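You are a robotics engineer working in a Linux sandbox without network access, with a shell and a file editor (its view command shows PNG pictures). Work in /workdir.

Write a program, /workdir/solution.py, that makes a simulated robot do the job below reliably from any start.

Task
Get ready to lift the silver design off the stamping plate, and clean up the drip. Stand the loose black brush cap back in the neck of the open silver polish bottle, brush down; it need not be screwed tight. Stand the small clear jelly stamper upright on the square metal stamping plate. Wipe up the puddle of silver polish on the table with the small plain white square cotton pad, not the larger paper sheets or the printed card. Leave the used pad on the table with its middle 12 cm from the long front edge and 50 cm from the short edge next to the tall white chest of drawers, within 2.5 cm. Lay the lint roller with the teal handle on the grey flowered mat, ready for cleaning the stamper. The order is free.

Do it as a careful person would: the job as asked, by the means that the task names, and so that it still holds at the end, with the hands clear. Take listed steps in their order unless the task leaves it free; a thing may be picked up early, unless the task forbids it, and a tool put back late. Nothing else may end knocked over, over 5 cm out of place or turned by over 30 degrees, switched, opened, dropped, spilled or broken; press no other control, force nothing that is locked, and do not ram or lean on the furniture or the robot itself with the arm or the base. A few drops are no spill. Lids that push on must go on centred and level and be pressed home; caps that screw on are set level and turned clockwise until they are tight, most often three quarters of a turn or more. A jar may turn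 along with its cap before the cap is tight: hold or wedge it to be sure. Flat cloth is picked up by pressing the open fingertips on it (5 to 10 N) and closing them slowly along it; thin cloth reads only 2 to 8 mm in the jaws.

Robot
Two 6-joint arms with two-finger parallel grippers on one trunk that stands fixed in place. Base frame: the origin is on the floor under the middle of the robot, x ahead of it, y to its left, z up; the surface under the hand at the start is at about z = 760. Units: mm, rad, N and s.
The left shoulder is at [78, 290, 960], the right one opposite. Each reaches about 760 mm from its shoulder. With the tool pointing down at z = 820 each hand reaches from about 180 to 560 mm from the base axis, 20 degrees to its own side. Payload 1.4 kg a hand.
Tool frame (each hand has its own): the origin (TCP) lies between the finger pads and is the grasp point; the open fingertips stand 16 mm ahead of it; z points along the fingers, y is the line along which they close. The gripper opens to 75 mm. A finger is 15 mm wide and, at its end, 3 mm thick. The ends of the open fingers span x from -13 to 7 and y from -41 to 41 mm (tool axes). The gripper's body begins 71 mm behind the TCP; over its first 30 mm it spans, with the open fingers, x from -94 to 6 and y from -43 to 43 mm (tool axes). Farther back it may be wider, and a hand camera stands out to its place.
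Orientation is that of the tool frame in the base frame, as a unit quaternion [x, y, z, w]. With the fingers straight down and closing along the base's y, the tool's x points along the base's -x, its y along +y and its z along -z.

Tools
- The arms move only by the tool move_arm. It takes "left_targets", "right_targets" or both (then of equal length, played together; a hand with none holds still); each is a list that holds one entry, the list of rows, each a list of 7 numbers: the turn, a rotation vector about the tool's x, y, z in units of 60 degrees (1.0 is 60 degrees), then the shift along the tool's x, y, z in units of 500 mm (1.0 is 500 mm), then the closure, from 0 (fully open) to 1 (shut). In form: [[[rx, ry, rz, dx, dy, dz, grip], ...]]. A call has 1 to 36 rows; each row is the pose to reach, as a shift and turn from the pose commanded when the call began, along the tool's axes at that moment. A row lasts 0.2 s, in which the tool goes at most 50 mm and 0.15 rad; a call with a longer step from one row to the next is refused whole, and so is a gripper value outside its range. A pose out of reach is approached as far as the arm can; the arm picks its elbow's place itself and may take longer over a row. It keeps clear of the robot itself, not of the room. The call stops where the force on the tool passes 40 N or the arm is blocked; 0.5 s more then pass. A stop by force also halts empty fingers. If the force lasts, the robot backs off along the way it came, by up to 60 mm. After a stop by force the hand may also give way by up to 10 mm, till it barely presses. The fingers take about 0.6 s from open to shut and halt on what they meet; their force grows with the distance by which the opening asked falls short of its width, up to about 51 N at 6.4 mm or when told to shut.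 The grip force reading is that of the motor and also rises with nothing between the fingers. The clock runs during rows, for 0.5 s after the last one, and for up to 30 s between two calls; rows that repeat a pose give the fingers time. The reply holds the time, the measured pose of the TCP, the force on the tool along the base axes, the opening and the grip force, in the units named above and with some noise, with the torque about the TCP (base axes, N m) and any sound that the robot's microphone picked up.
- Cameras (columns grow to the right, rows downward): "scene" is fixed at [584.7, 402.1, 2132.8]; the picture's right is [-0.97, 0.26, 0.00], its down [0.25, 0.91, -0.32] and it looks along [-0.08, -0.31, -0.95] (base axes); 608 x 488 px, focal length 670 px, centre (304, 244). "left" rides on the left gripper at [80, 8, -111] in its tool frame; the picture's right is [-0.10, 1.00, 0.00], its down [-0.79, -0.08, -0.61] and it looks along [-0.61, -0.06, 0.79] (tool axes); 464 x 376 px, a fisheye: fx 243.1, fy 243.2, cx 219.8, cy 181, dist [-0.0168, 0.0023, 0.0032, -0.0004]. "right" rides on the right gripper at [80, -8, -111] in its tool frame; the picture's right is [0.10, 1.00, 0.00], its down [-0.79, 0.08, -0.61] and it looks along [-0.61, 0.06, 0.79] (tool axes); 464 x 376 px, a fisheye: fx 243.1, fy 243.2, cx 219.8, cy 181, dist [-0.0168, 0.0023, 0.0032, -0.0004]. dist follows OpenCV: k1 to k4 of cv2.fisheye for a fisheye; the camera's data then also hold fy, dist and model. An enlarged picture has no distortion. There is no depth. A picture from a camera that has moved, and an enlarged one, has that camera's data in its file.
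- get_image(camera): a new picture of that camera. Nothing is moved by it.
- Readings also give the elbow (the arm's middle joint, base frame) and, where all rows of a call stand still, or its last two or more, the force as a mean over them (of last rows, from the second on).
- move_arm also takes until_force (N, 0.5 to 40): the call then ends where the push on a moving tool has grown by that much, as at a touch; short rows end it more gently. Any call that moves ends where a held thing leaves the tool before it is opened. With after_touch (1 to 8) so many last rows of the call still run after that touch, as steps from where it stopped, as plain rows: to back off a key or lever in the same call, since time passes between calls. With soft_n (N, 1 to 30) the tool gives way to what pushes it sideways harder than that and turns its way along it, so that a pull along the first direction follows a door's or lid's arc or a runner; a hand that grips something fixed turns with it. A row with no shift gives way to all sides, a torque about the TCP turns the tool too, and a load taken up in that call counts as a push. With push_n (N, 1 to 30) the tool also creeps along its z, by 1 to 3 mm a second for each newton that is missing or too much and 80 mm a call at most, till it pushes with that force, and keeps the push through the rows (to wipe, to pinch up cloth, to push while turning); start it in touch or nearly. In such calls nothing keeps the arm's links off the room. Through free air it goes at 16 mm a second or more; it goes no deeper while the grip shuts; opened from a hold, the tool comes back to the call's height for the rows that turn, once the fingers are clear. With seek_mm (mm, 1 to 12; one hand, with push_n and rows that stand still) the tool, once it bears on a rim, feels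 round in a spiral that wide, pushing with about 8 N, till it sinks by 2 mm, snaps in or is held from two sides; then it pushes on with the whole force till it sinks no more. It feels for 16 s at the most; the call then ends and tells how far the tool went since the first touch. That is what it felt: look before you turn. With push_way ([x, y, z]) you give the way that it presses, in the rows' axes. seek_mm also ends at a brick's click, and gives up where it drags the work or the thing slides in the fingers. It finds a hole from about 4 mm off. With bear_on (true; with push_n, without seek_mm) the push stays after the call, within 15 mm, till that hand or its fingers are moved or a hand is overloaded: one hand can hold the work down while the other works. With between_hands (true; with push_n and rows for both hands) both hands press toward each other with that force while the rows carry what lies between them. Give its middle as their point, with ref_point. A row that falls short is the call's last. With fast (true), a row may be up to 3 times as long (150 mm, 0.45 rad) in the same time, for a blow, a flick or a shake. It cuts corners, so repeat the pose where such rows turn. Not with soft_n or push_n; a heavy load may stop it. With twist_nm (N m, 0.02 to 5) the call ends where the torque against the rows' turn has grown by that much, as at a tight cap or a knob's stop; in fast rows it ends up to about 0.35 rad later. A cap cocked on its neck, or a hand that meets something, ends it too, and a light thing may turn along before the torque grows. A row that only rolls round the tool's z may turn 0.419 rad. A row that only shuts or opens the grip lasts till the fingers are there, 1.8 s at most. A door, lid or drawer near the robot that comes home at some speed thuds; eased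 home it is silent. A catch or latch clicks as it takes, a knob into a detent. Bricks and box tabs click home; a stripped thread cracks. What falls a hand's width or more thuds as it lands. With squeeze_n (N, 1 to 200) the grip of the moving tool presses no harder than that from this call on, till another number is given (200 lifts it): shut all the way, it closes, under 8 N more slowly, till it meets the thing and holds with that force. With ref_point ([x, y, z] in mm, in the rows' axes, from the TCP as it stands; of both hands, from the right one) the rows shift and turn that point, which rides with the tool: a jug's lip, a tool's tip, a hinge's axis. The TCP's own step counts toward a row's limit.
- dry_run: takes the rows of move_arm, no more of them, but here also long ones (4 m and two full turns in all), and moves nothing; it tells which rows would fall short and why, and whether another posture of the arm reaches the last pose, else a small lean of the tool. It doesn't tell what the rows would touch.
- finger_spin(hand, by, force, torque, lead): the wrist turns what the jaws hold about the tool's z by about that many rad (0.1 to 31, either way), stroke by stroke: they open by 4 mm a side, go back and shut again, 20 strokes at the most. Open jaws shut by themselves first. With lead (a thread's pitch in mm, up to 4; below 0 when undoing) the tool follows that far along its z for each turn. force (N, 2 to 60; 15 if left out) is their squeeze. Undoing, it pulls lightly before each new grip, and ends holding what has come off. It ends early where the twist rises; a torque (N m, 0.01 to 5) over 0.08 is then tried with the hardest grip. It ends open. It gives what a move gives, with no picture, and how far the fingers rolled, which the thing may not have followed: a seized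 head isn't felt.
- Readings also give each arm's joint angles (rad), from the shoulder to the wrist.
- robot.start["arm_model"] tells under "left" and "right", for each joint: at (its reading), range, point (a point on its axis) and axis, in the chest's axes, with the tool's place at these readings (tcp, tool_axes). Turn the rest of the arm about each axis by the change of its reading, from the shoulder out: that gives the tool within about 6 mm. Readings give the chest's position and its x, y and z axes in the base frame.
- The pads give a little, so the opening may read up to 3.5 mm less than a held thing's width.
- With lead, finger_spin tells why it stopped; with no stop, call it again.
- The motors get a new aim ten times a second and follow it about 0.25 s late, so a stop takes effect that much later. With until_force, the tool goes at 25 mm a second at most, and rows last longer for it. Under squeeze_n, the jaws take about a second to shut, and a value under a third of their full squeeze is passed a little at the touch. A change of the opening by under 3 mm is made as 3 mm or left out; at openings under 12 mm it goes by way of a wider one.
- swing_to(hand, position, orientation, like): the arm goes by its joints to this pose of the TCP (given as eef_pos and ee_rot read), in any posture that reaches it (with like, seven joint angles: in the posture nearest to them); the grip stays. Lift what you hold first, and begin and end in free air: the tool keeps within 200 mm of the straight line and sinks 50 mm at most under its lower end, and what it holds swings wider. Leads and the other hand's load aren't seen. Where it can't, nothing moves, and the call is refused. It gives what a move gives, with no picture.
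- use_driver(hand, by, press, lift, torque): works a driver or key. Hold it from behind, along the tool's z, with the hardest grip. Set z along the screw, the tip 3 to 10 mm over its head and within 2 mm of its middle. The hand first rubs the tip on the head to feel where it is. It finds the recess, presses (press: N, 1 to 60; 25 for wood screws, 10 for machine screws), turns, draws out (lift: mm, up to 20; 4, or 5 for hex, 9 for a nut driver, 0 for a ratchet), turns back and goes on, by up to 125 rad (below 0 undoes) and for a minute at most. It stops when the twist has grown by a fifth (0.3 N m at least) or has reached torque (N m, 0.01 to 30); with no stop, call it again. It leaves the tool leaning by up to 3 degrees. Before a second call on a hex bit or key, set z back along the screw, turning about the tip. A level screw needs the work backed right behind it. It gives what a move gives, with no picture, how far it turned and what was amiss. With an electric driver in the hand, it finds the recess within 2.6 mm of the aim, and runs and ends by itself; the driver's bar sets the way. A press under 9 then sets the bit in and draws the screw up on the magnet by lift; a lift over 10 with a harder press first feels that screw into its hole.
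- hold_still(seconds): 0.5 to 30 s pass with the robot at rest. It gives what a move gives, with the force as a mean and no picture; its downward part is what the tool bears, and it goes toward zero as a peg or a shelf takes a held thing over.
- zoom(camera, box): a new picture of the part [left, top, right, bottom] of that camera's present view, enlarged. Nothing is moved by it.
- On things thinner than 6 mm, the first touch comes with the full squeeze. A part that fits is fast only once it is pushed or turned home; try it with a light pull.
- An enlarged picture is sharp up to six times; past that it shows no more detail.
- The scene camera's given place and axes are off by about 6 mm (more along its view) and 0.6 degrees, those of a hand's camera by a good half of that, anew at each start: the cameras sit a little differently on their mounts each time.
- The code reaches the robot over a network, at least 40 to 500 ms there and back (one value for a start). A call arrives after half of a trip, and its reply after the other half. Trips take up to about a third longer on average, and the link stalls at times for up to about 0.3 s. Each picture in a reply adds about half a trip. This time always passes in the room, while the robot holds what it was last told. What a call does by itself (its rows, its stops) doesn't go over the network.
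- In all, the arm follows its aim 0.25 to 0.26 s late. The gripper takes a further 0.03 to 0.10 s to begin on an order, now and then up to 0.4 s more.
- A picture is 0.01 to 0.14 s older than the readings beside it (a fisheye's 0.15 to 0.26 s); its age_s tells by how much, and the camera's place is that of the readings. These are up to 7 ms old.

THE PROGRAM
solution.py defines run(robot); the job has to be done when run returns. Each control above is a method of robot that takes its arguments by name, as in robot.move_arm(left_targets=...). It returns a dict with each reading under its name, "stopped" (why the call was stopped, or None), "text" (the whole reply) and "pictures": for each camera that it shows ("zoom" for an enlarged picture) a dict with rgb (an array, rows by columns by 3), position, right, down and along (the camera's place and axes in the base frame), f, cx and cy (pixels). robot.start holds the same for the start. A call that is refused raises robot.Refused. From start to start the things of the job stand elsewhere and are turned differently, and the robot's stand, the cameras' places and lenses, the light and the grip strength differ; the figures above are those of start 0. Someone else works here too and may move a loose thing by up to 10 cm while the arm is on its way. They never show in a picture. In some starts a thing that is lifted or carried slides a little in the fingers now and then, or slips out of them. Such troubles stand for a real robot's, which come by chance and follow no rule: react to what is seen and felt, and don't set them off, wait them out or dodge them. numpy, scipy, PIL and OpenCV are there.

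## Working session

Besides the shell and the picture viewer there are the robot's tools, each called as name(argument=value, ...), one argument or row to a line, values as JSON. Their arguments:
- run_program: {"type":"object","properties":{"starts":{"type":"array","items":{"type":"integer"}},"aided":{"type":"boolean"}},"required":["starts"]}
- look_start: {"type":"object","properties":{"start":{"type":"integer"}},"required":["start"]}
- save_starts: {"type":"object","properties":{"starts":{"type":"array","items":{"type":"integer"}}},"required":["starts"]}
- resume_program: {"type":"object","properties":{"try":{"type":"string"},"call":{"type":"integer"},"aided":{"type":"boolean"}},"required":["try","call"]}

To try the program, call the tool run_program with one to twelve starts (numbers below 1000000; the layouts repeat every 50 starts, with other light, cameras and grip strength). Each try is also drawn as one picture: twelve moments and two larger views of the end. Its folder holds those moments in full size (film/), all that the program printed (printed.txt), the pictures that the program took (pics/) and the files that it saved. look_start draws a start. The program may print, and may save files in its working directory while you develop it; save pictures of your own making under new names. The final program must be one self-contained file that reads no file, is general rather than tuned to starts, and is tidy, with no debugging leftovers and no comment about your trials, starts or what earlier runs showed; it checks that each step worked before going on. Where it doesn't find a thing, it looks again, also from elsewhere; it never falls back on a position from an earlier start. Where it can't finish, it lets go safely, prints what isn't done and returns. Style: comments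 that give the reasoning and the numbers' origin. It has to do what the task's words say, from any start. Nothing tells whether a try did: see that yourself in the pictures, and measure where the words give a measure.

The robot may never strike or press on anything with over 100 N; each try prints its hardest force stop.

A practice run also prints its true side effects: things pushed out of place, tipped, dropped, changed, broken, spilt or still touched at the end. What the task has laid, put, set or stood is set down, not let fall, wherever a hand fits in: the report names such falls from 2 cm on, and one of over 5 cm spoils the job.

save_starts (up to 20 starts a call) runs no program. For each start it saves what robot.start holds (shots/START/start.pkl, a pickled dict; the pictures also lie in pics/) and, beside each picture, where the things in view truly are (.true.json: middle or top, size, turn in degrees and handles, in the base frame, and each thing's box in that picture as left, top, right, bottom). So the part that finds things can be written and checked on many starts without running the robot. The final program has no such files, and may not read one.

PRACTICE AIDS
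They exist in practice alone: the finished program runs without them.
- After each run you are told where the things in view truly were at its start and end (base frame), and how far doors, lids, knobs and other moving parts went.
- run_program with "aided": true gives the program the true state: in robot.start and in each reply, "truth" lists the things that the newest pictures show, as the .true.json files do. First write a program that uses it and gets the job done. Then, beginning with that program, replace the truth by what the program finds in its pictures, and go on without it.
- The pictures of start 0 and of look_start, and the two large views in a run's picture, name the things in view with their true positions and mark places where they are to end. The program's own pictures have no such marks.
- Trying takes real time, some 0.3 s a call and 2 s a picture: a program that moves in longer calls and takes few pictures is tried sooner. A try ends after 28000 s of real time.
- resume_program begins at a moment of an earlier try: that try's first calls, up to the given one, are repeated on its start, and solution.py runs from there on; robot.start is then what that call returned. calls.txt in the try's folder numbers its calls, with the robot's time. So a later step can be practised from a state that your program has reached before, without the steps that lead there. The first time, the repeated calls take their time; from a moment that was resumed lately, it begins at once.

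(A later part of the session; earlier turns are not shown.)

```bash
cd /workdir; cat src/e_things.py src/f_survey.py
```

```text
# ---------------------------------------------------------------- the things' shapes

def lifted(x, z):
    return np.stack([x[..., 0], x[..., 1], z + 0 * x[..., 0]], -1)


class Shape:
    """A kind of thing, known by its outline. Its place is x, y and, unless it is round, a heading.

    The least scores lie between those of the real thing and of the best look-alike on this table.
    """

    headings = ()

    def __init__(self, name, least, least_close):
        self.name, self.least, self.least_close = name, least, least_close

    def blocks(self, x):
        return []

    def fit(self, view, x, reach, edges=None):
        """The place within reach mm of x that fits a view best, and its score."""
        size = np.linalg.norm(lifted(x, MAT_Z) - view.C) / view.f[0]  # mm a pixel
        scale = np.array([1, 1, 1 / self.radius])[:len(x)]
        coarse = max(0.8, reach / 8)
        for blur, step, halvings in ((max(coarse / size, 1.2), coarse, 0), (1.3, coarse / 2, 2)):
            seen = edges or Edges(view, blur)
            x, score = search(lambda x: seen.score(self.lines(x, view.C)), x,
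                              np.minimum(reach, [99, 99, 6 * step][:len(x)]) * scale, step * scale, halvings)
            reach = 2 * step
        return x, score

    def find(self, plan, count=8, expected=None):
        """The likeliest places in a plan, with their scores, the best first.

        Where a hand has just left the thing, a fainter outline will do: the soaked pad is as dull
        as the table, and the plate's pattern shines through the stamper.
        """
        best, which = np.full_like(plan.relief, -9), np.zeros(plan.relief.shape, np.uint8)
        for index, scan in enumerate(self.scans(plan)):
            which[scan > best] = index
            best = np.maximum(best, scan)
        cue = self.cue(plan)
        if expected is not None:
            cue += self.least / 2 * (np.linalg.norm(plan.points[..., :2] - expected[:2], axis=-1) < 15)
        scores, found = best + cue, []
        for _ in range(count):
            row, column = k = np.unravel_index(scores.argmax(), scores.shape)
            cv2.circle(scores, (int(column), int(row)), int(6 / plan.step), -9.0, -1)
            start = np.append(plan.points[k][:2], self.headings[which[k]:][:1])
            x, score = self.fit(plan.view, start, 0.8, plan)
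            found.append((x, self.judge(plan, x, score + cue[k])))
        return sorted(found, key=lambda f: -f[1])

    def scans(self, plan):
        return (plan.scan(self.lines(np.array([0, 0, angle]), 1e4 * UP)) for angle in self.headings)

    def cue(self, plan):
        """A map of what speaks against a place apart from its outline; 0 where nothing does."""
        return np.zeros_like(plan.relief)

    def judge(self, plan, x, score):
        return score


class Upright(Shape):
    """A round thing that stands; its rings are (radius, z)."""

    def __init__(self, name, least, least_close, rings, tiers):
        super().__init__(name, least, least_close)
        self.rings, self.tiers = rings, tiers
        self.radius = max(radius for radius, _ in rings)

    def blocks(self, x):
        return [block(x, radius, top) for radius, top in self.tiers]

    def lines(self, x, eye):
        return [arc(lifted(x, z), UP, radius, eye) for radius, z in self.rings]

    def scans(self, plan):
        return [np.mean([plan.scan([ring]) for ring in self.lines(np.zeros(2), np.array([1.0, 0, 1e4]))], 0)]


class Stamper(Upright):
    WAIST = np.interp(np.linspace(0, 5, 21), range(6), [14.7, 14.2, 13.8, 14.2, 15.1, 15.9])[:, None]

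    def lines(self, x, eye):
        """A hand camera looks at it slantwise, and so also sees its waist."""
        waist = flanks(lifted(x, 766.0), lifted(x, 796.0), self.WAIST, eye, len(self.WAIST))
        return super().lines(x, eye) + waist * bool(eye[2] < 1500)

    def cue(self, plan):
        """Its rings are faint, but its head is milky: nothing in it is as dark as the bare mat."""
        darkest = cv2.erode(plan.blurred(plan.relief, 1.0), disc(10 / plan.step))
        return plan.overhead(np.clip(darkest, 0, 0.2), 812.0) - 0.2


class Glass(Shape):
    """The open bottle as a hand camera sees it, slantwise; arcs are (radius, z, first and last angle, points)."""

    radius = 13.75

    def __init__(self, least_close, arcs):
        super().__init__("the open bottle", None, least_close)
        self.arcs = arcs

    def lines(self, x, eye):
        return [arc(lifted(x, z), UP, radius, eye, *span) for radius, z, *span in self.arcs]


class UnderCap(Glass):
    """What the cap and the fingers leave in sight of it: arcs that face the picture's lower edge."""

    def __init__(self, view):
        super().__init__(0.29, [(5.9, 805.7, -1.1, 1.1, 9), (5.9, 798.2, -1.1, 1.1, 9), (12.1, 789.5, -1, 1, 21),
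                                (13.5, 761.7, -1, 1, 17)])
        self.down = at_height(view.R[:, 1], 0)

    def lines(self, x, eye):
        return super().lines(x, eye + 300 * self.down)


class Square(Shape):
    headings = np.radians(np.arange(0, 90, 3.0))

    def __init__(self, name, least, least_close, side, z):
        super().__init__(name, least, least_close)
        self.radius, self.z = side / 2, z

    def lines(self, x, eye):
        out = [heading(x[..., 2] + k * np.pi / 2)[..., None, :] * self.radius for k in range(5)]
        middle = lifted(x, self.z)[..., None, :]
        return [middle + out[k] + np.linspace(-0.9, 0.9, 21)[:, None] * out[k + 1] for k in range(4)]


class Plate(Square):
    def cue(self, plan):
        """A sheet's corner has two of its sides, but is plain; the plate is etched all over."""
        detail = np.abs(plan.blurred(plan.relief, 0.4) - plan.blurred(plan.relief, 1.0))
        busy = np.minimum(plan.blurred(np.minimum(detail, 0.04), 3) / 0.02, 1)
        return 0.8 * (plan.blurred(busy, 12) - 1)

    def judge(self, plan, x, score):
        """It may be as grey as the mat; still its tint differs by 2 per cent along all four sides."""
        middle, rgb = lifted(x, self.z), plan.blurred(plan.view.rgb, 0.6)
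        sides = np.array(self.lines(x, plan.view.C)) - middle
        inside, outside = (np.percentile(plan.view.sample(middle + k * sides, rgb), 25, axis=1) for k in (0.92, 1.1))
        step = np.log((inside + 12) / (outside + 12))
        step -= 0.9 * step.mean(1, keepdims=True)  # shadows and the mat's flowers make steps of brightness
        return score - 0.25 * max(1 - np.linalg.norm(step, axis=1).min() / 0.02, 0)


CAP_RADIUS, CAP_LENGTH, BRUSH_END = 8.15, 32.0, 61.0  # the last counts from the cap's top


def cap_lines(top, axis, eye):
    """The outline of the cap and its stem; axis points from its top to the brush."""
    mouth = top + CAP_LENGTH * axis
    return [*flanks(top, mouth, CAP_RADIUS, eye, 17), arc(top + 0.8 * axis, axis, 8.0, eye, 1.2, 5.08, 11),
            arc(mouth, axis, CAP_RADIUS, eye, -1.3, 1.3, 11), *flanks(mouth + 3 * axis, mouth + 16 * axis, 2.0, eye, 6)]


class LyingCap(Shape):
    """Its place is that of the middle of its body, which is black and has no pattern."""

    headings = np.radians(np.arange(0, 360, 6.0))
    radius, z = CAP_LENGTH / 2, MAT_Z + 9

    def lines(self, x, eye):
        axis = heading(x[..., 2])
        return cap_lines(lifted(x, self.z) - self.radius * axis, axis, eye)

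    def blocks(self, x):
        return [block(x, 0, self.z + CAP_RADIUS, (self.radius, CAP_RADIUS))]

    def cue(self, plan):
        dark = plan.blurred(plan.relief < -0.35, 4)
        return plan.overhead(np.minimum(dark, 0.6), self.z) - 0.6

    def judge(self, plan, x, score):
        along = plan.along(grid(lifted(x, self.z + 3), (13, 6), 1.0, x[2]).transpose(1, 0, 2))
        return score + along.mean() + 2 * np.minimum(along, 0).mean()  # its shading runs lengthwise

    def stem(self, plan, x):
        """Over 1.5 where a bright strip with two clear edges goes on from the body; elsewhere mostly under 0.7."""
        strip = grid(lifted(x, self.z) + 25 * heading(x[2]), (7, 4), 0.5, x[2]).transpose(1, 0, 2)
        edges = plan.along(strip).mean(1)
        bright = np.percentile(plan.view.sample(strip, plan.relief), 15, axis=1)
        return edges[:8].max() + edges[9:].max() + bright[4:13].max()

    def find(self, plan, count=8, expected=None):
        """Its body fits either way round, so the stem decides."""
        found = [(way, score + 0.1 * self.stem(plan, way))
                 for x, score in super().find(plan, count, expected) for way in (x, x + [0, 0, np.pi])]
        return sorted(found, key=lambda f: -f[1])


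class Roller(Shape):
    """Its heading points from the handle to the roll; its place is where the two meet."""

    radius, z = 106.5, TABLE_Z + 23
    ROLL_RADIUS, ROLL_END = 23.0, 103.0
    HANDLE = ((-104, 7.0), (-88, 11.0), (-60, 10.4), (-14, 7.6))  # place along it, radius

    def lines(self, x, eye):
        middle, axis = lifted(x, self.z), heading(x[..., 2])
        side = unit(np.cross(axis, eye - middle))[..., None, :]
        places = np.linspace(-104, -14, 25)[:, None]
        spine = middle[..., None, :] + places * axis[..., None, :]
        radii = np.interp(places, *zip(*self.HANDLE))
        ends = [middle + s * axis for s in (2.0, self.ROLL_END)]
        return [spine + radii * side, spine - radii * side, arc(middle - 106 * axis, axis, 5.5, eye, 1.6, 4.7, 5),
                *flanks(*ends, self.ROLL_RADIUS, eye, 13),
                *(arc(end, axis, self.ROLL_RADIUS, eye, -1.3, 1.3, 15) for end in ends)]

    def blocks(self, x):
        return [block(x, 0, self.z + 23, (56, self.ROLL_RADIUS), 50), block(x, 0, self.z + 11, (53, 11), -53)]

    def find(self, plan, count=8, expected=None):
        """Tries each long teal patch as the handle, either way round."""
        hue, saturation, _ = cv2.split(cv2.cvtColor(cv2.GaussianBlur(plan.view.rgb, (0, 0), 1), cv2.COLOR_RGB2HSV))
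        teal = plan.overhead(np.uint8((np.abs(hue - 94.0) < 14) & (saturation > 75)), self.z)
        labels, count = ndimage.label(broad(teal, 3 / plan.step))
        found = []
        for label in range(1, count + 1):
            xy = plan.points[labels == label][:, :2]
            _, spread, (along, _) = np.linalg.svd(xy - xy.mean(0), full_matrices=False)
            length, width = np.sqrt(12 / len(xy)) * spread
            if 70 < length < 135 and 12 < width < 32:
                for axis in (along, -along):
                    start = xy.mean(0) + axis * ((xy - xy.mean(0)) @ axis).min() + self.radius * axis
                    found.append(self.fit(plan.view, np.append(start, np.arctan2(axis[1], axis[0])), 8))
        return sorted(found, key=lambda f: -f[1])


NECK_Z, SEATED_Z = 808.5, 834.2  # the bottle's rim, and the top of the cap in its place
STRAIGHT = 6.0  # the cap's top is nearer than this to the bottle's axis only in its place
RIM, BODY = [(4.125, NECK_Z), (5.625, NECK_Z)], [(12.75, 787), (13.75, 762.25)]
# The rim, the thread, the lower end of the bore, the polish, the shoulder and the foot.
NECK = Glass(0.33, RIM + [(5.9, 805.7, -2.2, 2.2, 24), (4.0, 797.4, 1.9, 4.4, 14), (12.1, 789.5),
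                          (13.6, 791.5, 1.4, 4.9, 19), (13.5, 761.7, -1.2, 1.2, 17)])
BOTTLE = Upright("the open bottle", 0.42, 0.3, RIM + BODY, [(14, 795), (7, NECK_Z)])
CAPPED = Upright("the capped bottle", 0.42, 0.3, [(8.0, SEATED_Z - 0.8)] + BODY, [(14, 795), (8.2, SEATED_Z)])
STAMPER = Stamper("the stamper", 0.22, 0.23, [(14.9, 761.5), (16.7, 799.5), (16.6, 804.25), (13.1, 816)], [(17, 819)])
NAIL_STAND = Upright("a nail stand", 0.42, 0.3, [(15.85, 762), (11.25, 762)], [(17, 796)])
PLATE = Plate("the plate", 0.28, 0.18, 59.4, MAT_Z + 1)
PAD = Square("the cotton pad", 0.6, 0.12, 55, TABLE_Z + 2)
CAP = LyingCap("the brush cap", 0.68, 0.25)
ROLLER = Roller("the lint roller", 0.55, 0.25)


# ---------------------------------------------------------------- the table as a whole

class Survey:
    """What the scene camera shows while the arms are parked.

    left tells where things were last left, and stands where the nail stands were at the last look.
    """

    def __init__(self, mat, left, stands):
        self.mat = mat
        mat.refresh()
        self.half = np.abs(mat.outline() - mat.centre).max(0)[:2]
        self.near = Plan(mat.views, mat.centre, self.half, 0.4, 25)
        middle, half = at_height(mat.centre + [-130, 40, 0], TABLE_Z), (320, 500)
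        self.wide = Plan(mat.scene.cover(corners(middle, half), 0.9), middle, half, 1.0)
        self.places, self.left = {}, left
        for shape in (BOTTLE, CAPPED, PLATE, CAP, STAMPER):
            self.seek(shape, self.near)
        for shape in (ROLLER, PAD):
            self.seek(shape, self.wide)
        self.stands = self._stands(stands)
        self.clutter = self._clutter()

    def __getitem__(self, shape):
        return self.places.get(shape)

    def seek(self, shape, plan):
        """Notes the place at which a plan shows a thing, if it does."""
        found = shape.find(plan, 16, self.left.get(shape))
        if shape is STAMPER:  # the rings of stands and bottles are like its own, but far clearer
            rings = [ring for rival in (NAIL_STAND, BOTTLE, CAPPED) for ring in rival.find(plan, 16)]
            found = [(x, score) for x, score in found
                     if all(np.linalg.norm(x - place) > 26 or rival < max(0.45, 1.3 * score) for place, rival in rings)]
        for x, score in found:
            if score > shape.least and self._credible(shape, x):
                self.places[shape] = x
                return

    def _credible(self, shape, x):
        if shape is CAPPED:  # the other bottles have caps, too
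            return self[BOTTLE] is None and CAPPED in self.left and np.linalg.norm(x - self.left[CAPPED]) < 110
        if shape is CAP:
            return self[CAPPED] is None
        if shape is PLATE:  # a corner of the mat has two of its sides
            return self.on_mat(lifted(x, MAT_Z), 36)
        return shape is not PAD or not self.on_mat(lifted(x, MAT_Z), 0)  # the sheets lie on the mat

    def _stands(self, earlier):
        """Those in sight, and those that a fallen roller may hide."""
        roller = [] if self[ROLLER] is None else ROLLER.blocks(self[ROLLER])
        hidden = [x for x in earlier if any(distance(x) < 25 for distance, _ in roller)]
        others, stands = [x for x in (self[BOTTLE], self[CAPPED], self[STAMPER]) if x is not None], []
        for x in [x for x, score in NAIL_STAND.find(self.near) if score > NAIL_STAND.least] + hidden:
            if all(np.linalg.norm(x - other) > 29 for other in others + stands):  # nearer, it is the same ring
                stands.append(x)
        return stands

    def on_mat(self, points, margin):
        return (np.abs(self.mat.local(points)) < MAT_HALF - margin).all(-1)

    def around(self):
        """A sharp plan that also takes in the table round the mat."""
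        return Plan(self.mat.scene.cover(self.mat.outline(125), 0.4), self.mat.centre, self.half + 125, 0.4)

    def obstacles(self, without=None):
        things = [(shape, x) for shape, x in self.places.items() if shape is not without]
        things += [(NAIL_STAND, x) for x in self.stands]
        return [part for shape, x in things for part in shape.blocks(x)] + self.clutter + [STAND]

    def _clutter(self):
        """Whatever has sharp edges beside and behind the mat, taken as tall as it might be for its width."""
        plan = self.wide
        shade = np.log(plan.view.rgb + 12.0)
        sharp = np.linalg.norm(plan.blurred(shade, 0.9) - plan.blurred(shade, 2.5), axis=2) > 0.04
        sharp &= ndimage.minimum_filter(plan.seen, 15) & ~self.on_mat(plan.points, -9)
        sharp &= self.mat.local(plan.points)[..., 0] > -MAT_HALF[0] - 10
        for shape, x in self.places.items():
            for distance, _ in shape.blocks(x):
                sharp &= distance(plan.points) > 20
        found = []
        for gap, width, height in ((3, 4, 15), (8, 22, 72), (3, 58, 180)):  # pens, polish bottles, jars
            mask = ndimage.binary_fill_holes(cv2.morphologyEx(np.uint8(broad(sharp, 1)), cv2.MORPH_CLOSE, disc(gap)))
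            mask &= ~self.on_mat(plan.points, -9)
            found.append((plan.distance_to(broad(mask, width / 2)), TABLE_Z + height))
        return found

    def bare_mat(self):
        """A function that tells how far points lie inside the part of the mat on which nothing is."""
        plan = self.near
        shade, mat = np.log(grey(plan.view.rgb) + 12), self.on_mat(plan.points, 0) & plan.seen
        pale = np.maximum(plan.relief, shade - np.percentile(shade[mat], 30) - 0.25)
        taken = broad(plan.blurred(pale, 1.0) > 0.3, 14 / plan.step) | ~mat  # sheets and cards
        things = self.obstacles(ROLLER)
        if self[PLATE] is not None:
            things.append(block(self[PLATE], 0, MAT_Z, (30, 30)))
        for distance, _ in things:
            taken |= distance(plan.points) < 1
        inside = plan.distance_to(taken)
        return lambda points: inside(points) * self.on_mat(points, 0)

    def puddles(self, plan):
        """The patches of polish on the bare table, as their points in a plan of 1 mm, the largest first.

        Silver is hardly darker than the table, but bluer by about 8 per cent, also in a shadow.
        """
        shade = np.log(plan.view.rgb + 12.0)
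        tint = plan.blurred(shade[..., 2] - shade[..., 0], 1.5)
        tint -= cv2.resize(ndimage.median_filter(tint[::5, ::5], 19), tuple(plan.view.size))
        before_mat = -MAT_HALF[0] - self.mat.local(plan.points)[..., 0]
        bare = ndimage.minimum_filter(plan.seen, 15) & (before_mat > 10) & (before_mat < 215)  # within the table
        things = self.obstacles()[:-1] + ([] if self[PAD] is None else [block(self[PAD], 0, TABLE_Z, (27, 27))])
        for distance, _ in things:
            bare &= distance(plan.points) > 5
        bluish = np.uint8(broad((tint > 0.03) & bare, 2))
        labels, _ = ndimage.label(cv2.morphologyEx(bluish, cv2.MORPH_CLOSE, disc(8)))  # a shadow can split it
        found = []
        for label, box in enumerate(ndimage.find_objects(labels), 1):
            around = tuple(slice(max(side.start - 8, 0), side.stop + 8) for side in box)
            patch = labels[around] == label
            plain = np.abs(plan.relief[around][cv2.dilate(np.uint8(patch), disc(7)) > 0]) < 0.4
            if patch.sum() > 40 and max(patch.shape) < 120 and plain.mean() > 0.95 and tint[around][patch].max() < 0.2:
                found.append(plan.points[around][patch])
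        return sorted(found, key=len, reverse=True)


def table_edge(views, start, out, half):
    """A point of the table's edge and its outward direction, or None.

    It is sought along rays from start outward, up to half to either side. The wooden floor beyond
    the edge is far redder than the table; a shadow's edge makes no such step.
    """
    side, offsets, reach = np.cross(UP, out), np.arange(-half, half + 1, 2.0), np.arange(320.0)
    rgb = mosaic(views, start + offsets[:, None, None] * side + reach[:, None] * out)
    shade = np.log(rgb + 12)
    step = ndimage.gaussian_filter(shade[..., 0] - shade[..., 2], (0.7, 3), order=(0, 1))
    step *= ndimage.minimum_filter1d(rgb.max(2), 17, axis=1) > 0
    first = (step > 0.015).argmax(1)
    k, rise = peak(np.where(np.abs(reach - first[:, None] - 5) <= 8, step, 0))
    offsets, k = offsets[rise > 0.02], k[rise > 0.02]
    if len(k) < 10:
        return None
    fit = least_squares(lambda v: v[0] + v[1] * offsets - k, [np.median(k), 0], loss="cauchy", f_scale=2,
                        x_scale=[1, 0.01])
    good = np.abs(fit.fun) < 3
    if good.sum() < max(10, 0.6 * len(k)) or abs(fit.x[1]) > 0.2 or np.ptp(offsets[good]) < min(half, 80):
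        return None  # a short piece tells the direction badly
    middle = offsets[good].mean()
    return start + middle * side + (fit.x[0] + fit.x[1] * middle) * out, unit(out - fit.x[1] * side)
```

```bash
cd /workdir; cat src/g_errand.py
```

```text
# ---------------------------------------------------------------- moving a thing

def frame(x):
    """The origin (on the floor) and axes of a thing at a place."""
    return lifted(x, 0.0), turn(2, x[..., 2] if x.shape[-1] > 2 else 0 * x[..., 0])


def compose(outer, inner):
    return outer[0] + (outer[1] @ inner[0][..., None])[..., 0], outer[1] @ inner[1]


def pick_out(arrays, index):
    return tuple(a[index] for a in arrays)


def sight(arm, shape, x, reach):
    """A thing's place as the hand camera shows it, within reach mm of x."""
    points = np.concatenate(shape.lines(x, arm.camera().C))
    view = arm.enlarged(points, 10 + 2 * reach) if shape.radius < 20 else arm.picture()
    x, score = max((shape.fit(view, x, r) for r in {min(reach, 3), reach}), key=lambda fit: fit[1])
    if score < shape.least_close * (1 if reach > 3 else 0.75):  # a narrow search has fewer look-alikes
        raise Trouble(f"{shape.name} is not where it was")
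    return x


class Errand:
    """Takes a thing from its place to a goal, with the arm and the grip that suit both ends.

    A grip is a pose of the tool in the thing's own frame, a goal is a place for that frame; grips()
    and goals() give many of each, with their costs. BALLS is the thing's shape in its frame.
    """

    PLUMB = 10.0  # the last part of the way down, which has to be vertical
    PARTING = 50.0  # the opening for letting go; the hand sways by some millimetres as it rises
    SLIDE = 18.0  # how far the thing may slide between the pads and still be held
    DOUBT = (0.05, 0.05, 0.08, 0.1)  # against a slide across, between and along the line of sight, and a turn

    def __init__(self, arms, survey):
        self.survey, self.x = survey, survey[self.SHAPE]
        self.obstacles = survey.obstacles(without=self.SHAPE)
        self.targets, self.holding = self.goals(), False
        options = []
        for arm in arms:
            *grips, cost = self.grips(arm)
            picks = compose(frame(self.x), grips)
            cost = cost + stretch(arm, *picks)
            ok = np.isfinite(cost)
            cost[ok] += crowding(arm, *pick_out(picks, ok), self.OPENING, self.obstacles)
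            best = np.argsort(cost)[:min(np.isfinite(cost).sum(), 120)]
            options.append((*self.pair(arm, pick_out(grips, best), cost[best], frame(self.x)), arm))
        self.cost, self.grip, self.goal, self.arm = min(options, key=lambda option: option[0])
        if not np.isfinite(self.cost):
            raise Trouble(f"neither arm can take {self.SHAPE.name} to its place")

    def pair(self, arm, grips, cost, start):
        """The cheapest grip and goal, after their cost. Less turning of the joints is better."""
        *goals, extra = self.targets
        if not len(cost) or not len(extra):
            return np.inf, None, None
        i, j = combinations(np.arange(len(cost)), np.arange(len(extra)))
        places = compose(pick_out(goals, j), pick_out(grips, i))
        way = arm.solve(*places)[0] - arm.solve(*compose(start, grips))[0][i]
        cost = cost[i] + extra[j] + stretch(arm, *places, self.PLUMB) + 0.06 * (way ** 2).sum(-1)
        total, k = cheapest(cost, lambda k: crowding(arm, *pick_out(places, k), self.PARTING, self.obstacles,
                                                     self.PLUMB))
        return total, pick_out(grips, i[k]), pick_out(goals, j[k])

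    def run(self):
        self.base = frame(self.x)  # the frame over which the hand is
        self.take()
        self.carry()
        self.deliver()

    def over(self, height):
        p, R = compose(self.base, self.grip)
        return raised(self.arm, p, height), R

    def come_over(self):
        arm = self.arm
        arm.swing([arm.aside(300, 400, 0.5), arm.solve(*self.over(130))[0], arm.solve(*self.over(70))[0]],
                  opening=self.OPENING)
        arm.locate()

    def take(self):
        arm = self.arm
        self.come_over()
        for height, reach in ((35, 12), (16, 3)):
            self.x = sight(arm, self.SHAPE, self.x, reach)
            self.base = frame(self.x)
            arm.approach(*self.over(height))
        arm.settle(self.over(7)[0], (2, 4))
        arm.settle(self.over(0)[0], (3, 1.2))
        self.grasp()

    def grasp(self):
        arm = self.arm
        self.holding = True
        arm.jaws(0, squeeze_n=self.SQUEEZE)
        self.check_hold()
        arm.locate()
        (p, R), (aimed, axes) = arm.pose(), compose(self.base, self.grip)
        self.regrip((p - aimed) @ axes * [1, 0, 1], rotvec(axes.T @ R)[1])  # closing centres it in y

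    def regrip(self, shift, angle):
        """Notes that the tool has shifted on the thing, and turned about the line between its pads."""
        p, R = self.grip
        self.grip = p + R @ shift, R @ turn(1, angle)

    def check_hold(self):
        if not self.WIDTH[0] < self.arm.width() < self.WIDTH[1]:
            raise Trouble(f"{self.SHAPE.name} is not in the fingers as it should be")

    def outline(self, eye):
        return self.SHAPE.lines(0 * self.x, eye)

    def misleading(self, turns):
        """For turns in the fingers, whether the outline would fit the picture for a wrong reason."""
        return False

    def look_at_grip(self, *others):
        """Follows a slide or turn between the pads. Returns the picture, which also shows others."""
        self.check_hold()
        arm, (p, R), eye = self.arm, self.grip, self.arm.mount[0]
        lines = [(line - p) @ R for line in self.outline(p + R @ eye)]
        here, axes = arm.pose()
        points = np.concatenate([here + np.concatenate(lines) @ axes.T, *others])
        view = arm.enlarged(points, 22) if np.ptp(arm.camera().pixels(points), axis=0).max() < 200 else arm.picture()
        along = unit(-eye * [1, 0, 1])
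        ways = np.array([np.cross([0, 1, 0], along), [0, 1, 0], along])

        def score(v):  # faint outlines have look-alikes, so a change has to fit clearly better
            moved = [line @ turn(1, -v[:, 3]) + (v[:, :3] @ ways)[:, None] for line in lines]
            change = (v / [2.0, 0.7, 2.0, 0.06]) ** 2
            return edges.score(moved) - (change / (1 + change)) @ self.DOUBT - self.misleading(v[:, 3])

        slip = np.zeros(4)
        for blur, reach, step, halvings in ((0.6, [self.SLIDE, 0, self.SLIDE, 0.6], [0.7, 1, 3, 0.03], 0),
                                            (0.2, [0.8, 0.8, 3, 0.03], [0.2, 0.2, 1, 0.01], 2)):
            edges = Edges(view.placed(*arm.mount), max(1.2, blur * view.f[0] / 140))  # blur is in mm
            slip, quality = search(score, slip, reach, step, halvings)
        if quality > 0.8 * self.SHAPE.least_close:  # the fingers hide a part
            self.regrip(-turn(1, -slip[3]) @ (slip[:3] @ ways), -slip[3])
        return view

    def travel(self, base):
        """Carries the thing to over another frame, as low as is clear, so that a slip does no harm."""
        arm, (p, R) = self.arm, self.grip
        load = np.column_stack([(self.BALLS[:, :3] - p) @ R, self.BALLS[:, 3]])
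        balls = np.vstack([hand_shape(arm, self.WIDTH[1]), load])
        ends = [compose(b, self.grip) for b in (self.base, base)]
        heights = (26, 33, 42, 52, 65, 80, 100, 130)
        ways = [[arm.solve(raised(arm, p, height), R)[0] for p, R in ends] for height in heights]
        poses = [arm.true_pose(np.linspace(*q, 40)) for q in ways]  # the arm hangs some 8 mm below these
        gaps = np.array([clearance(balls, p - 8 * UP, R, self.obstacles + [TABLE]).min() for p, R in poses])
        k = np.argmax(gaps > min(7, gaps.max() - 1))
        arm.rise(max(self.over(heights[k])[0][2] - arm.pose()[0][2], 10))
        self.check_hold()
        self.base = base
        arm.swing(ways[k][1:], step=25)
        arm.locate()

    def carry(self):
        for _ in range(3):
            self.travel((self.goal[0] + (self.PLUMB - 10) * UP, self.goal[1]))
            before = self.grip
            self.look_at_grip()
            if np.linalg.norm(rotvec(before[1].T @ self.grip[1])) < 0.12:
                return
            cost, _, goal = self.pair(self.arm, [a[None] for a in self.grip], np.zeros(1), self.base)
            if not np.isfinite(cost):
                break
            self.goal = goal
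        raise Trouble(f"{self.SHAPE.name} has turned in the fingers")

    def deliver(self):
        self.set_down()

    def set_down(self):
        """Lowers the thing till it is aimed 2 mm into what it stands on; the soft arm takes that up.

        A hand that stays higher than that twice has met the ground early.
        """
        self.arm.approach(*self.over(12))
        self.look_at_grip()
        self.arm.settle(self.over(6)[0], (3, 4), 5)
        for _ in range(2):
            if self.arm.nudge(self.over(-2)[0])[2] < 3:
                break
        self.let_go()

    def let_go(self):
        self.arm.jaws(self.PARTING)
        self.holding = False

    def release(self):
        """Puts back what is still in the fingers."""
        if self.holding:
            self.PARTING = self.OPENING
            with contextlib.suppress(Trouble):
                self.travel(frame(self.x))
                self.set_down()
        if self.holding:
            self.let_go()


def rod(places, radii, z):
    return np.array([(s, 0, z, r) for s, r in np.broadcast(places, radii)], float)


class StamperErrand(Errand):
    SHAPE, OPENING, SQUEEZE, WIDTH = STAMPER, 50.0, 20, (25, 37)
    BALLS = np.array([(0, 0, z, 18) for z in (775, 789, 803)], float)

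    def grips(self, arm):
        """By its widest part, which is above its middle, so that it hangs upright."""
        azimuth, lean = combinations(np.radians(np.arange(0, 360, 7.5)), np.radians(np.arange(-50, 61, 5.0)))
        return np.tile(801 * UP, (len(lean), 1)), leaning(azimuth, lean), lean ** 2

    def goals(self):
        yaw = np.radians(np.arange(0, 360, 7.5))
        return np.tile(at_height(self.survey[PLATE], PLATE.z - MAT_Z), (len(yaw), 1)), turn(2, yaw), 0 * yaw

    def deliver(self):
        plate = sight(self.arm, PLATE, self.survey[PLATE], 3)
        self.base = at_height(plate, self.base[0][2]), self.base[1]
        self.set_down()


class RollerErrand(Errand):
    SHAPE, OPENING, SQUEEZE, WIDTH, PARTING = ROLLER, 44.0, 40, (10, 26), 44.0
    BALLS = np.vstack([rod(np.arange(-96, 0, 12), 11, ROLLER.z), rod(np.arange(10, 97, 12), 23, ROLLER.z)])

    def grips(self, arm):
        """By the handle, near to the roll, which is the heavy end, and as deep as the table allows."""
        way, place, pitch, roll = combinations([1.0, -1.0], np.arange(-28.0, -71, -14),
                                               np.radians(np.arange(55, 136, 5)), np.radians(np.arange(-20, 21, 10)))
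        R = turn(2, np.arccos(way)) @ grasp_axes(heading(0.0), -UP, pitch, roll)
        inward = unit(R[..., 2] * [0, 1, 1])
        tips = (FINGER[2:4] + [0, self.OPENING / 2 + 3, 0]) * [[[1, 1, 1]], [[1, -1, 1]]]
        lowest = (R[:, 2] @ tips.reshape(-1, 3).T).min(1)
        depth = (ROLLER.z + lowest - TABLE_Z - 4.5) / np.cos(roll)
        p = place[:, None] * heading(0.0) + ROLLER.z * UP + depth[:, None] * inward
        cost = (place / 70) ** 2 + (pitch - 1.6) ** 2 + (roll / 0.3) ** 2
        hand, (sheets, handle) = hand_shape(arm, self.WIDTH[0]), ROLLER.blocks(np.zeros(3))
        gap = np.minimum(clearance(hand, p, R, [sheets]), clearance(hand[hand[:, 2] < -50], p, R, [handle]))
        return p, R, np.where(gap > 6, cost, np.inf)

    def outline(self, eye):
        """The hand hides the end that is not on its camera's side."""
        lines = super().outline(eye)
        return lines[3:6] if self.grip[1][0, 0] > 0 else lines[:3]

    def goals(self):
        """Places with the roll on the bare mat, the roomier the better.

        The handle is held off the ground by the roll, so at need it may jut over a sheet or the edge.
        """
        mat = self.survey.mat
        x, y, yaw = combinations(*(np.arange(-h, h, 8.0) for h in MAT_HALF), np.radians(np.arange(0, 360, 7.5)))
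        origin = at_height(mat.centre, MAT_Z - TABLE_Z) + np.stack([x, y, 0 * x], -1) @ turn(2, mat.yaw).T
        points = origin[:, None] + self.BALLS[:, :1] * heading(yaw)[:, None]
        room = self.survey.bare_mat()(points) - self.BALLS[:, 3]
        ok = (room[:, self.BALLS[:, 0] > 0].min(1) > 7) & self.survey.on_mat(points, -15).all(1)
        ok[ok] = clearance(self.BALLS, origin[ok], turn(2, yaw[ok]), self.obstacles) > 8
        return origin[ok], turn(2, yaw[ok]), 4 * np.exp(-np.maximum(room[ok].min(1), -3) / 10)


class CapErrand(Errand):
    SHAPE, OPENING, SQUEEZE, WIDTH, PLUMB, SLIDE = CAP, 28.0, 20, (12, 19), 46.0, 10.0
    DOUBT = (0.05, 0.05, 0.15, 0.25)  # its mouth shows against the bottle's many rings
    BALLS = np.vstack([rod([-10, 0, 10], 9, CAP.z), rod(np.arange(18, 44, 5), 3, CAP.z)])
    TOP = np.array([-CAP.radius, 0, CAP.z])
    lean = None  # once it is let go, how far its top is off the bottle's axis

    def grips(self, arm):
        """Slantwise from behind its top, so that the same grip can also hold it upright.

        The fingertips' corner comes 24 mm from the cap's mouth and 3.5 mm over the mat.
        """
        pitch, roll = combinations(np.radians(np.arange(40, 61, 2.0)), np.radians(np.arange(-20, 21, 2.5)))
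        R = grasp_axes(heading(0.0), -UP, pitch, roll)
        inward = np.cos(pitch)[:, None] * R[..., 0] + np.sin(pitch)[:, None] * R[..., 2]
        drop = (5.5 - 11 * np.abs(np.sin(roll))) / np.cos(roll)
        p = self.TOP + [CAP_LENGTH - 24, 0, 0] + drop[:, None] * inward - R @ FINGER[3]
        return p, R, (roll / 0.35) ** 2 + ((pitch - 0.95) / 0.25) ** 2

    def goals(self):
        yaw = np.radians(np.arange(0, 360, 3.0))
        Q = turn(2, yaw) @ turn(1, np.pi / 2)
        return at_height(self.survey[BOTTLE], SEATED_Z) - Q @ self.TOP, Q, 0 * yaw

    def outline(self, eye):
        """Held, the cap hides its stem from the camera, and its sides merge with the fingers."""
        axis = heading(0.0)
        return [arc(self.TOP + 0.8 * axis, axis, 8.0, eye, count=25),
                arc(self.TOP + CAP_LENGTH * axis, axis, CAP_RADIUS, eye, -1.2, 1.2, 25)]

    def misleading(self, turns):
        """With its top turned toward the camera, the arc of its mouth would fall on the top's ring."""
        return np.arccos(self.grip[1][0, 2]) - turns < 0.68

    def point(self, s):
        """In tool axes, the point of the cap's axis that is s from its top."""
        return (self.TOP + [s, 0, 0] - self.grip[0]) @ self.grip[1]

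    def where(self, s):
        """That point, from the middle of the bottle's rim."""
        p, R = self.arm.pose()
        return p + R @ self.point(s) - at_height(self.bottle, NECK_Z)

    def steer(self, s, height, off):
        """Moves that point to a height over the rim, and off its middle; returns the miss."""
        return self.arm.nudge(at_height(self.bottle + off, NECK_Z + height), self.point(s))

    def bottle_outline(self):
        return np.concatenate(NECK.lines(self.bottle, self.arm.camera().C))

    def follow_bottle(self, view, shape, reach):
        place, score = shape.fit(view, self.bottle, reach)
        if score > shape.least_close:
            self.bottle = place
        return score > shape.least_close

    def sight_bottle(self):
        """The neck shows between the fingers while the cap hangs beyond it and to the camera's side.

        Cap and neck are seen in one picture, so that the camera's own errors drop out.
        """
        arm = self.arm
        self.away = unit(self.bottle - arm.camera().C[:2])
        R = arm.pose()[1]
        R = spin(np.cross(R @ (self.point(1) - self.point(0)), -UP)) @ R
        off = 9 * self.away + 5 * np.sign(arm.mount[0][1]) * R[:2, 1]
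        arm.approach(at_height(self.bottle, NECK_Z + 24) - R @ self.point(BRUSH_END), R)  # upright where it is to go in
        for reach in (4, 8, 12):
            for _ in range(3):
                if np.linalg.norm(self.steer(BRUSH_END, 20, off)[:2]) < 2:
                    break
            if self.follow_bottle(self.look_at_grip(self.bottle_outline()), NECK, reach):
                return
        raise Trouble("the open bottle is not where it was")

    def hover(self, s, off=0.0):
        """Brings the brush's end, or the cap's mouth, to just over the rim. Either has 1.3 mm of play.

        The arm's steps scatter by about as much, so it takes several; it ends after a good one.
        They go down bit by bit, since the shoulder would lag by a centimetre if it had to reverse.
        Once the stem is in the neck, a wide step shifts the bottle.
        """
        for k, height in enumerate((17, 13, 10, 8, 7.5, 7, 6.5, 6, 5.5, 5, 4.5, 4, 4, 4, 4, 4, 4, 4)):
            self.steer(s, np.clip(self.where(s)[2], 3, height), off)
            if s == CAP_LENGTH:
                view = self.look_at_grip(self.bottle_outline())
                self.follow_bottle(view, UnderCap(view), 3)
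            x, y, z = self.where(s)
            if z < -4 or (z < 9 and np.linalg.norm(np.subtract((x, y), off)) < 0.4 + 0.025 * k):
                return

    def feed_brush(self):
        """Where it comes to rest on the rim, it is tried nearer and farther; the camera tells that worst."""
        for off in np.outer([0, 1.2, -1.2], self.away):
            self.hover(BRUSH_END, off)
            for _ in range(2):
                if self.steer(BRUSH_END, -6.5, off)[2] < 3.5:
                    break
            self.look_at_grip()
            if self.where(BRUSH_END)[2] < -3:
                return
            self.arm.rise(10)
            self.sight_bottle()
        raise Trouble("the brush does not find the bottle's neck")

    def look_at_lean(self):
        """In its place the cap stands straight. Caught on the rim, its top is 12 mm aside and 5 mm higher.

        The bottle may have shifted a little, so the cap's foot is fitted, too.
        """
        top = arc(at_height(self.bottle, SEATED_Z), UP, 22, self.arm.camera().C)
        view = self.arm.enlarged(np.concatenate([top, self.bottle_outline()]))
        mm = view.f[0] / np.linalg.norm(at_height(self.bottle, SEATED_Z - 15) - view.C)  # in pixels

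        def score(v):  # by length, since a foreshortened outline finds look-alikes; all of it has 110 mm
            foot, lean = self.bottle + v[:, :2], v[:, 2:]
            top = lifted(foot + lean, SEATED_Z + 5 * (np.linalg.norm(lean, axis=-1) > STRAIGHT))
            axis = unit(lifted(foot + lean / 8, NECK_Z) - top)
            mouth = top + CAP_LENGTH * axis
            lines = [arc(top + 0.8 * axis, axis, 8.0, view.C, count=17),
                     *flanks(top + 3 * axis, mouth, CAP_RADIUS, view.C, 11),
                     arc(mouth, axis, CAP_RADIUS, view.C, -1.2, 1.2, 11)]
            return edges.length(lines) / (110 * mm) - 0.004 * (v[:, :2] ** 2).sum(-1)

        found = np.zeros(4)
        for blur, reach, step in ((0.4, [4, 4, 16, 16], [1, 1, 0.7, 0.7]), (0.2, [1.5] * 4, [0.3] * 4)):
            edges = Edges(view, max(1.2, blur * mm))
            found, quality = search(score, found, reach, step)
        if quality < 0.38:
            raise Trouble("the brush cap is not to be seen on the bottle")
        self.bottle, self.lean = self.bottle + found[:2], found[2:]

    def deliver(self):
        """Lets the cap go just over the rim, brush inside; it sinks the last centimetre by itself.

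        Pushed down, it would catch on the rim and drag the bottle.
        """
        self.bottle = self.survey[BOTTLE]
        self.sight_bottle()
        self.feed_brush()
        self.hover(CAP_LENGTH)
        self.let_go()
        self.lean = 12 * self.away  # till it is seen to be straight
        self.look_at_lean()


class CapPinch(CapErrand):
    """Rights a cap that has caught on the rim. It leans to the side to which it is off, so the
    fingers close gently along that line; that slides it over the neck, and it drops home.
    """

    OPENING = 56.0

    def __init__(self, arms, survey, bottle, lean):
        self.bottle, self.lean, self.holding = bottle, lean, False
        azimuth, tilt = combinations(np.radians(np.arange(0, 360, 7.5)), np.radians(np.arange(0, 61, 7.5)))
        R = leaning(azimuth, tilt)
        p = at_height(-2 * unit(lean), SEATED_Z - 8) - R @ [-2, 0, 8]  # the pads' middle, 2 mm past the axis
        poses = compose(frame(bottle), (p, R))
        cost = (heading(azimuth)[:, :2] @ unit(lean) / 0.2) ** 2 + (tilt - 0.4) ** 2
        cost = np.array([cost + stretch(arm, *poses) + crowding(arm, *poses, self.OPENING, survey.obstacles())
                         for arm in arms])
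        which, k = np.unravel_index(cost.argmin(), cost.shape)
        self.cost, self.arm, self.grip = cost.min(), arms[which], (p[k], R[k])
        if not np.isfinite(self.cost):
            raise Trouble("neither arm can get at the leaning brush cap")

    def run(self):
        arm, self.base, planned = self.arm, frame(self.bottle), unit(self.lean)
        self.come_over()
        arm.approach(*self.over(35))
        self.look_at_lean()
        self.base = frame(self.bottle)
        if self.lean @ planned > STRAIGHT:
            arm.approach(*self.over(20))
            arm.settle(self.over(8)[0], (2, 4))
            arm.settle(self.over(0)[0], (1, 3), 5)
            arm.jaws(0, squeeze_n=3)
            arm.jaws(self.OPENING)
            self.look_at_lean()
```

```bash
cd /workdir; cat src/h_job.py
```

```text
# ---------------------------------------------------------------- wiping

class PadSlide:
    """Slides the pad over the table under the fingertips, along the first route that an arm can do.

    A route is a list of stops: x, y, and within how many mm. The pace is 25 mm a second; slower,
    the pad soaks up no more, and only pushes what it cannot hold ahead of it as one bead.
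    """

    OPENING, PUSH, STEP = 24.0, 1, 5.0  # the joints' friction adds some newtons to the push

    def __init__(self, arms, survey, routes):
        self.x, self.pressing = survey[PAD], False
        for self.stops in routes:
            self.cost, self.R, self.arm = min((self.plan(arm, survey) for arm in arms), key=lambda plan: plan[0])
            if np.isfinite(self.cost):
                return
        raise Trouble("neither arm can slide the pad along its way")

    def plan(self, arm, survey):
        """The hand keeps its axes all the way, and a centimetre of reach in hand for its corrections."""
        places = lifted(np.array([self.x[:2]] + [stop[:2] for stop in self.stops]), PAD.z + FINGER[3, 2])
        azimuth = np.radians(np.arange(-120, 121, 5.0))
        R, cost = leaning(azimuth, 0.0), (azimuth + 0.96 * arm.sign) ** 2  # this way the camera also sees the mat
        for p in polyline(places, 3):
            p = np.tile(p, (len(R), 1))
            cost += stretch(arm, p, R) + crowding(arm, p, R, self.OPENING, survey.obstacles())
            cost += STAND[0](p + R @ arm.mount[0]) < 5  # from over the robot's stand the pad is hidden
            cost[arm.solve(p, R)[1] < 10] = np.inf
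        return cost.min(), R[cost.argmin()], arm

    def over(self, height):
        return lifted(self.x, PAD.z + FINGER[3, 2] + height), self.R

    def run(self):
        self.arm.swing([self.arm.aside(300, 400, 0.5), self.arm.solve(*self.over(130))[0]], opening=self.OPENING)
        self.press()
        while self.stops:
            *stop, within = self.stops[0]
            self.slide(stop, within)
            self.stops = self.stops[1:]

    def press(self):
        arm = self.arm
        arm.swing([arm.solve(*self.over(60))[0]], opening=self.OPENING)
        arm.locate()
        for height, reach in ((22, 12), (4, 6)):
            self.x = sight(arm, PAD, self.x, reach)
            arm.approach(*self.over(height))
        self.pressing = True
        arm.play([arm.aim] * 8, push_n=self.PUSH)

    def slide(self, stop, within):
        """The joints' friction and the pad's slip take up a part of each go, so each is checked by sight."""
        arm = self.arm
        for _ in range(8):
            way, before = lifted(stop - self.x[:2], 0.0), arm.pose()[0]
            if np.linalg.norm(way) < within:
                return
            arm.glide(before + way, self.STEP, push_n=self.PUSH)
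            arm.locate()
            here = arm.pose()[0]
            self.x = self.x + at_height(here - before, 0)
            self.x = sight(arm, PAD, self.x, 10)
            if np.linalg.norm(here[:2] - self.x[:2]) > 14:  # the fingers have slid toward its edge
                self.release()
                self.press()
        if np.linalg.norm(stop - self.x[:2]) > within + 10:
            raise Trouble("the pad does not follow the fingers")

    def clings(self, pressed):
        """Whether the pad has come up with the fingers, wholly or by an edge; flat, it scores over 0.45."""
        view = self.arm.picture()
        held, flat = PAD.fit(view.placed(pressed.C, pressed.R), self.x, 5)[1], PAD.fit(view, self.x, 10)[1]
        return flat < max(held, 0.4)

    def release(self):
        """Takes the sideways pull off, lest the hand flick the pad, and lifts.

        A wet pad can cling to the fingertips; then they are spread farther before the next lift.
        """
        arm = self.arm
        for opening in (32, 50, OPEN) if self.pressing else ():
            p, R = arm.forward(arm.joints())
            arm.play(arm.rows([arm.inverse(at_height(p, arm.aim[0][2]), R)[0]], 8))
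            arm.jaws(opening)
            pressed = arm.camera()
            for _ in range(4):  # the aim has crept down by an unknown way
                if arm.camera().C[2] < pressed.C[2] + 14:
                    arm.glide(arm.pose()[0] + 18 * UP, 4)
            arm.locate()
            if not self.clings(pressed):
                break
            arm.glide(self.over(2)[0], 4)
        if self.pressing:
            arm.rise(30)
            arm.swing([arm.inverse(*arm.aim)[0]])
        self.pressing = False


# ---------------------------------------------------------------- the job

class Job:
    """Looks, does the first step that is still open, and looks again, till all are done."""

    TRIES = 6
    FROM_FRONT, FROM_SIDE = 120.0, 500.0  # the pad's place
    # From where the right hand sees an edge of the table and the mat: x and y from the mat, z, lean.
    FRONT_VIEWS = (-300, -360, 1000, 0), (-300, -400, 1000, 0), (-300, -400, 1030, 0.15)
    SIDE_VIEWS = (-230, -430, 1000, 0.15), (-260, -480, 1020, 0.2), (-230, -470, 980, 0.1)

    def __init__(self, robot):
        self.robot = robot
        self.arms = [Arm(robot, side) for side in ("right", "left")]
        for arm in self.arms:
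            for y in (470, 400, 330):  # over the plain table the fingers' outlines are clear
                arm.swing([arm.aside(300, y, 0.6)])
                if arm.find_fingers():
                    break
            arm.park()
        self.mat = thrice(lambda: Mat(SceneCamera(robot)))
        for arm in self.arms:
            self.calibrate(arm)
        self.survey = self.pad_goal = self.lean = None
        self.left = {}
        self.roller_laid, self.wipes = False, 0

    def calibrate(self, arm):
        """Sees the mat in postures as different as those that the steps will need."""
        arm.mat = self.mat
        for x, y, z, lean, roll in ((-130, 90, 900, 0.25, 0), (-60, 60, 880, 0.55, 1.5), (-60, 60, 880, 0.55, -1.5),
                                    (-30, 40, 880, 0.75, 0)):
            p = at_height(self.mat.centre + [x, -arm.sign * y, 0], z)
            q, spare = arm.solve(p, leaning(np.arctan2(*(p - arm.shoulder)[1::-1]), lean) @ turn(2, roll))
            if spare > 3:
                arm.swing([q])
                arm.locate()
        arm.park()

    # -- finding

    def other_plans(self):
        yield self.survey.around()
        yield from self.hand_plans(0.6)

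    def hand_plans(self, step):
        """The parts of the table that each hand can get over."""
        for arm in self.arms[::-1]:
            plans = []
            for x, y, lean in ((-290, 380, 0), (-290, 130, 0), (-130, 100, 0.35), (-130, 300, 0.35)):
                p = at_height(self.mat.centre + [x, -arm.sign * y, 0], 960)
                out = unit((p - arm.shoulder) * [1, 1, 0])
                R = leaning(np.arctan2(out[1], out[0]), lean)
                if np.isfinite(stretch(arm, p, R)):
                    arm.swing([arm.solve(p, R)[0]], opening=OPEN)
                    centre = at_height(p + 250 * lean * out, MAT_Z)
                    plans.append(Plan([arm.locate() or arm.picture()], centre, (190, 190), step))
            arm.park()
            yield from plans

    def need(self, *shapes):
        plans = self.other_plans()
        while missing := [shape for shape in shapes if self.survey[shape] is None]:
            plan = next(plans, None)
            if plan is None:
                raise Trouble(f"{missing[0].name} is nowhere to be seen")
            for shape in missing:
                self.survey.seek(shape, plan)

    def edge_by_hand(self, poses, *rays):
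        """A table's edge as the right hand sees it, best from where it also sees the mat and thus knows its place."""
        arm, edge = self.arms[0], None
        for dx, dy, z, lean in poses:
            p = at_height(self.mat.centre + [dx, dy, 0], z)
            arm.swing([arm.aside(300, 400, 0.5), arm.solve(p, leaning(-0.4, lean))[0]], opening=OPEN)
            self.robot.hold_still(seconds=0.5)
            picture = arm.picture()
            located = self.mat.locate(picture, 12) or self.mat.locate(picture, 36)
            seen = table_edge([located or picture], *rays)
            edge = seen or edge
            if seen and located:
                break
        if edge is None:
            raise Trouble("the table's edge is not to be seen")
        return edge

    def find_pad_goal(self):
        """Measures from the table's edges. The chest of drawers is on the robot's right.

        That corner is beyond the scene camera's picture, and the robot's stand may hide the front edge.
        """
        if self.pad_goal is None:
            x, back = self.mat.centre[0] - 220, heading(np.pi)
            try:
                front, out = (table_edge([self.mat.scene.picture()], np.array([x, -250, TABLE_Z]), back, 200)
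                              or self.edge_by_hand(self.FRONT_VIEWS, np.array([x, -550, TABLE_Z]), back, 80))
                right = np.cross(UP, out)
                start = front - 40 * out + (-500 - front[1]) / right[1] * right  # only by the corner is floor beyond
                side, _ = self.edge_by_hand(self.SIDE_VIEWS, start, right, 21)
            finally:
                self.arms[0].park()
            self.pad_goal = (front - self.FROM_FRONT * out + ((side - front) @ right - self.FROM_SIDE) * right)[:2]
        return self.pad_goal

    # -- the steps, and how each is seen to be done

    def perform(self, action):
        try:
            action.run()
        finally:
            with contextlib.suppress(Trouble):
                action.release()
            action.arm.withdraw()

    def cap_is_in(self):
        return self.survey[CAPPED] is not None and np.linalg.norm(self.lean) < STRAIGHT

    def put_cap_in(self):
        apart = self.survey[CAP] is not None and self.survey[BOTTLE] is not None
        if self.lean is None or apart:
            self.need(CAP, BOTTLE)
            action = CapErrand(self.arms, self.survey)
        else:
            action = CapPinch(self.arms, self.survey, self.left[CAPPED], self.lean)
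        try:
            self.perform(action)
        finally:
            if action.lean is not None:
                self.left[CAPPED], self.lean = action.bottle, action.lean

    def stamper_stands(self):
        stamper, plate = self.survey[STAMPER], self.survey[PLATE]
        return stamper is not None and plate is not None and np.linalg.norm(stamper - plate[:2]) < 12

    def stand_stamper(self):
        self.need(STAMPER, PLATE)
        if not self.stamper_stands():
            self.left[STAMPER] = self.left[PLATE] = self.survey[PLATE]
            self.perform(StamperErrand(self.arms, self.survey))

    def roller_lies(self):
        """If it has slipped out over the mat, it is taken up again and laid down properly."""
        x = self.survey[ROLLER]
        return (self.roller_laid and x is not None
                and self.survey.on_mat(lifted(x, MAT_Z) + np.outer([-60, 95], heading(x[2])), 0).all())

    def lay_roller(self):
        self.need(ROLLER)
        if not self.roller_lies():
            self.roller_laid = False
            self.perform(RollerErrand(self.arms, self.survey))
            self.roller_laid = True

    def is_wiped(self):
        """The pad is full with about four fifths of the puddle's 1100 mm²; the rest can only be thinned out."""
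        left = sum(map(len, self.survey.puddles(self.survey.wide)))
        return self.wipes > 0 and left < (90 if self.wipes == 1 else 350)

    def find_puddle(self):
        for plan in itertools.chain([self.survey.wide], self.hand_plans(1.0)):
            for puddle in self.survey.puddles(plan):
                return puddle.mean(0)
        raise Trouble("the puddle is nowhere to be seen")

    def wipe(self):
        """Round the puddle, then through it in one straight stroke that goes on to the pad's place.

        What the pad cannot hold would be left as a bead where the stroke turns or ends; a long
        stroke rubs it out. The lane leaves room for half the puddle and half the pad's diagonal.
        """
        self.need(PAD)
        goal, middle = (*self.find_pad_goal(), 6), self.find_puddle()
        axes = -turn(2, self.mat.yaw)[:2, :2].T  # away from the mat, and to the right

        def stop(aside, along, within):
            return (*(middle[:2] + [aside, along] @ axes), within)

        pad, place = ((np.array(p[:2]) - middle[:2]) @ axes.T for p in (self.survey[PAD], goal))
        aside = 68 if STAND[0](middle) > 121 else -68  # the hand needs 5 cm of room beside the robot's stand
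        lane = [stop(aside, along, 12) for along in (62, -62) if along < pad[1] + 30]
        slant = np.clip(place[0] / max(place[1], 1), -0.25, 0.25)
        strokes = [[stop(-62 * s, -62, 5), stop(far * s, far, 35), goal] for s, far in ((slant, 200), (0, 150))]
        strokes += [[stop(0, -62, 5), stop(0, far, 20)] for far in (200, 150, 100)]  # for the other arm to go on
        slide = PadSlide(self.arms, self.survey, [lane + stroke for stroke in strokes])
        to_come = len(slide.stops) - len(lane) - 1
        try:
            self.slide_pad(slide)
        finally:
            self.wipes += len(slide.stops) <= to_come

    def pad_lies(self):
        """Of the 25 mm allowed, 8 are kept for the errors of measuring."""
        pad = self.survey[PAD]
        return pad is not None and self.pad_goal is not None and np.linalg.norm(pad[:2] - self.pad_goal) < 17

    def leave_pad(self):
        """Where no arm reaches both the pad and its place, one brings it half way for the other."""
        self.need(PAD)
        goal = self.find_pad_goal()
        if not self.pad_lies():
            half_way = (goal + self.survey[PAD][:2]) / 2
            self.slide_pad(PadSlide(self.arms, self.survey, [[(*goal, 6)], [(*half_way, 15)]]))

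    def slide_pad(self, slide):
        try:
            self.perform(slide)
        finally:
            self.left[PAD] = slide.x

    def work(self):
        """Returns the steps that are not done. The cap is first, since it lies against the plate."""
        steps = {"stand the brush cap in the bottle": (self.cap_is_in, self.put_cap_in),
                 "stand the stamper on the plate": (self.stamper_stands, self.stand_stamper),
                 "lay the lint roller on the mat": (self.roller_lies, self.lay_roller),
                 "wipe up the puddle": (self.is_wiped, self.wipe),
                 "leave the pad at its place": (self.pad_lies, self.leave_pad)}
        tries = dict.fromkeys(steps, 0)
        while True:
            self.survey = thrice(lambda: Survey(self.mat, self.left, self.survey.stands if self.survey else []))
            undone = [name for name, (done, _) in steps.items() if not done()]
            name = min(undone, key=lambda name: tries[name] // 2, default=None)  # after two tries, others go first
            if name is None or tries[name] >= self.TRIES:
                return undone
            tries[name] += 1
            try:
                steps[name][1]()
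            except (Trouble, self.robot.Refused, ValueError) as trouble:  # the last: a fit had nothing to go on
                print(f"Could not {name} this time: {trouble}")


def run(robot):
    try:
        undone = Job(robot).work()
    except (Trouble, robot.Refused, ValueError) as trouble:
        print(f"The job is not done: {trouble}")
        return
    print("Not done: " + "; ".join(undone) if undone else "All steps are done.")
```

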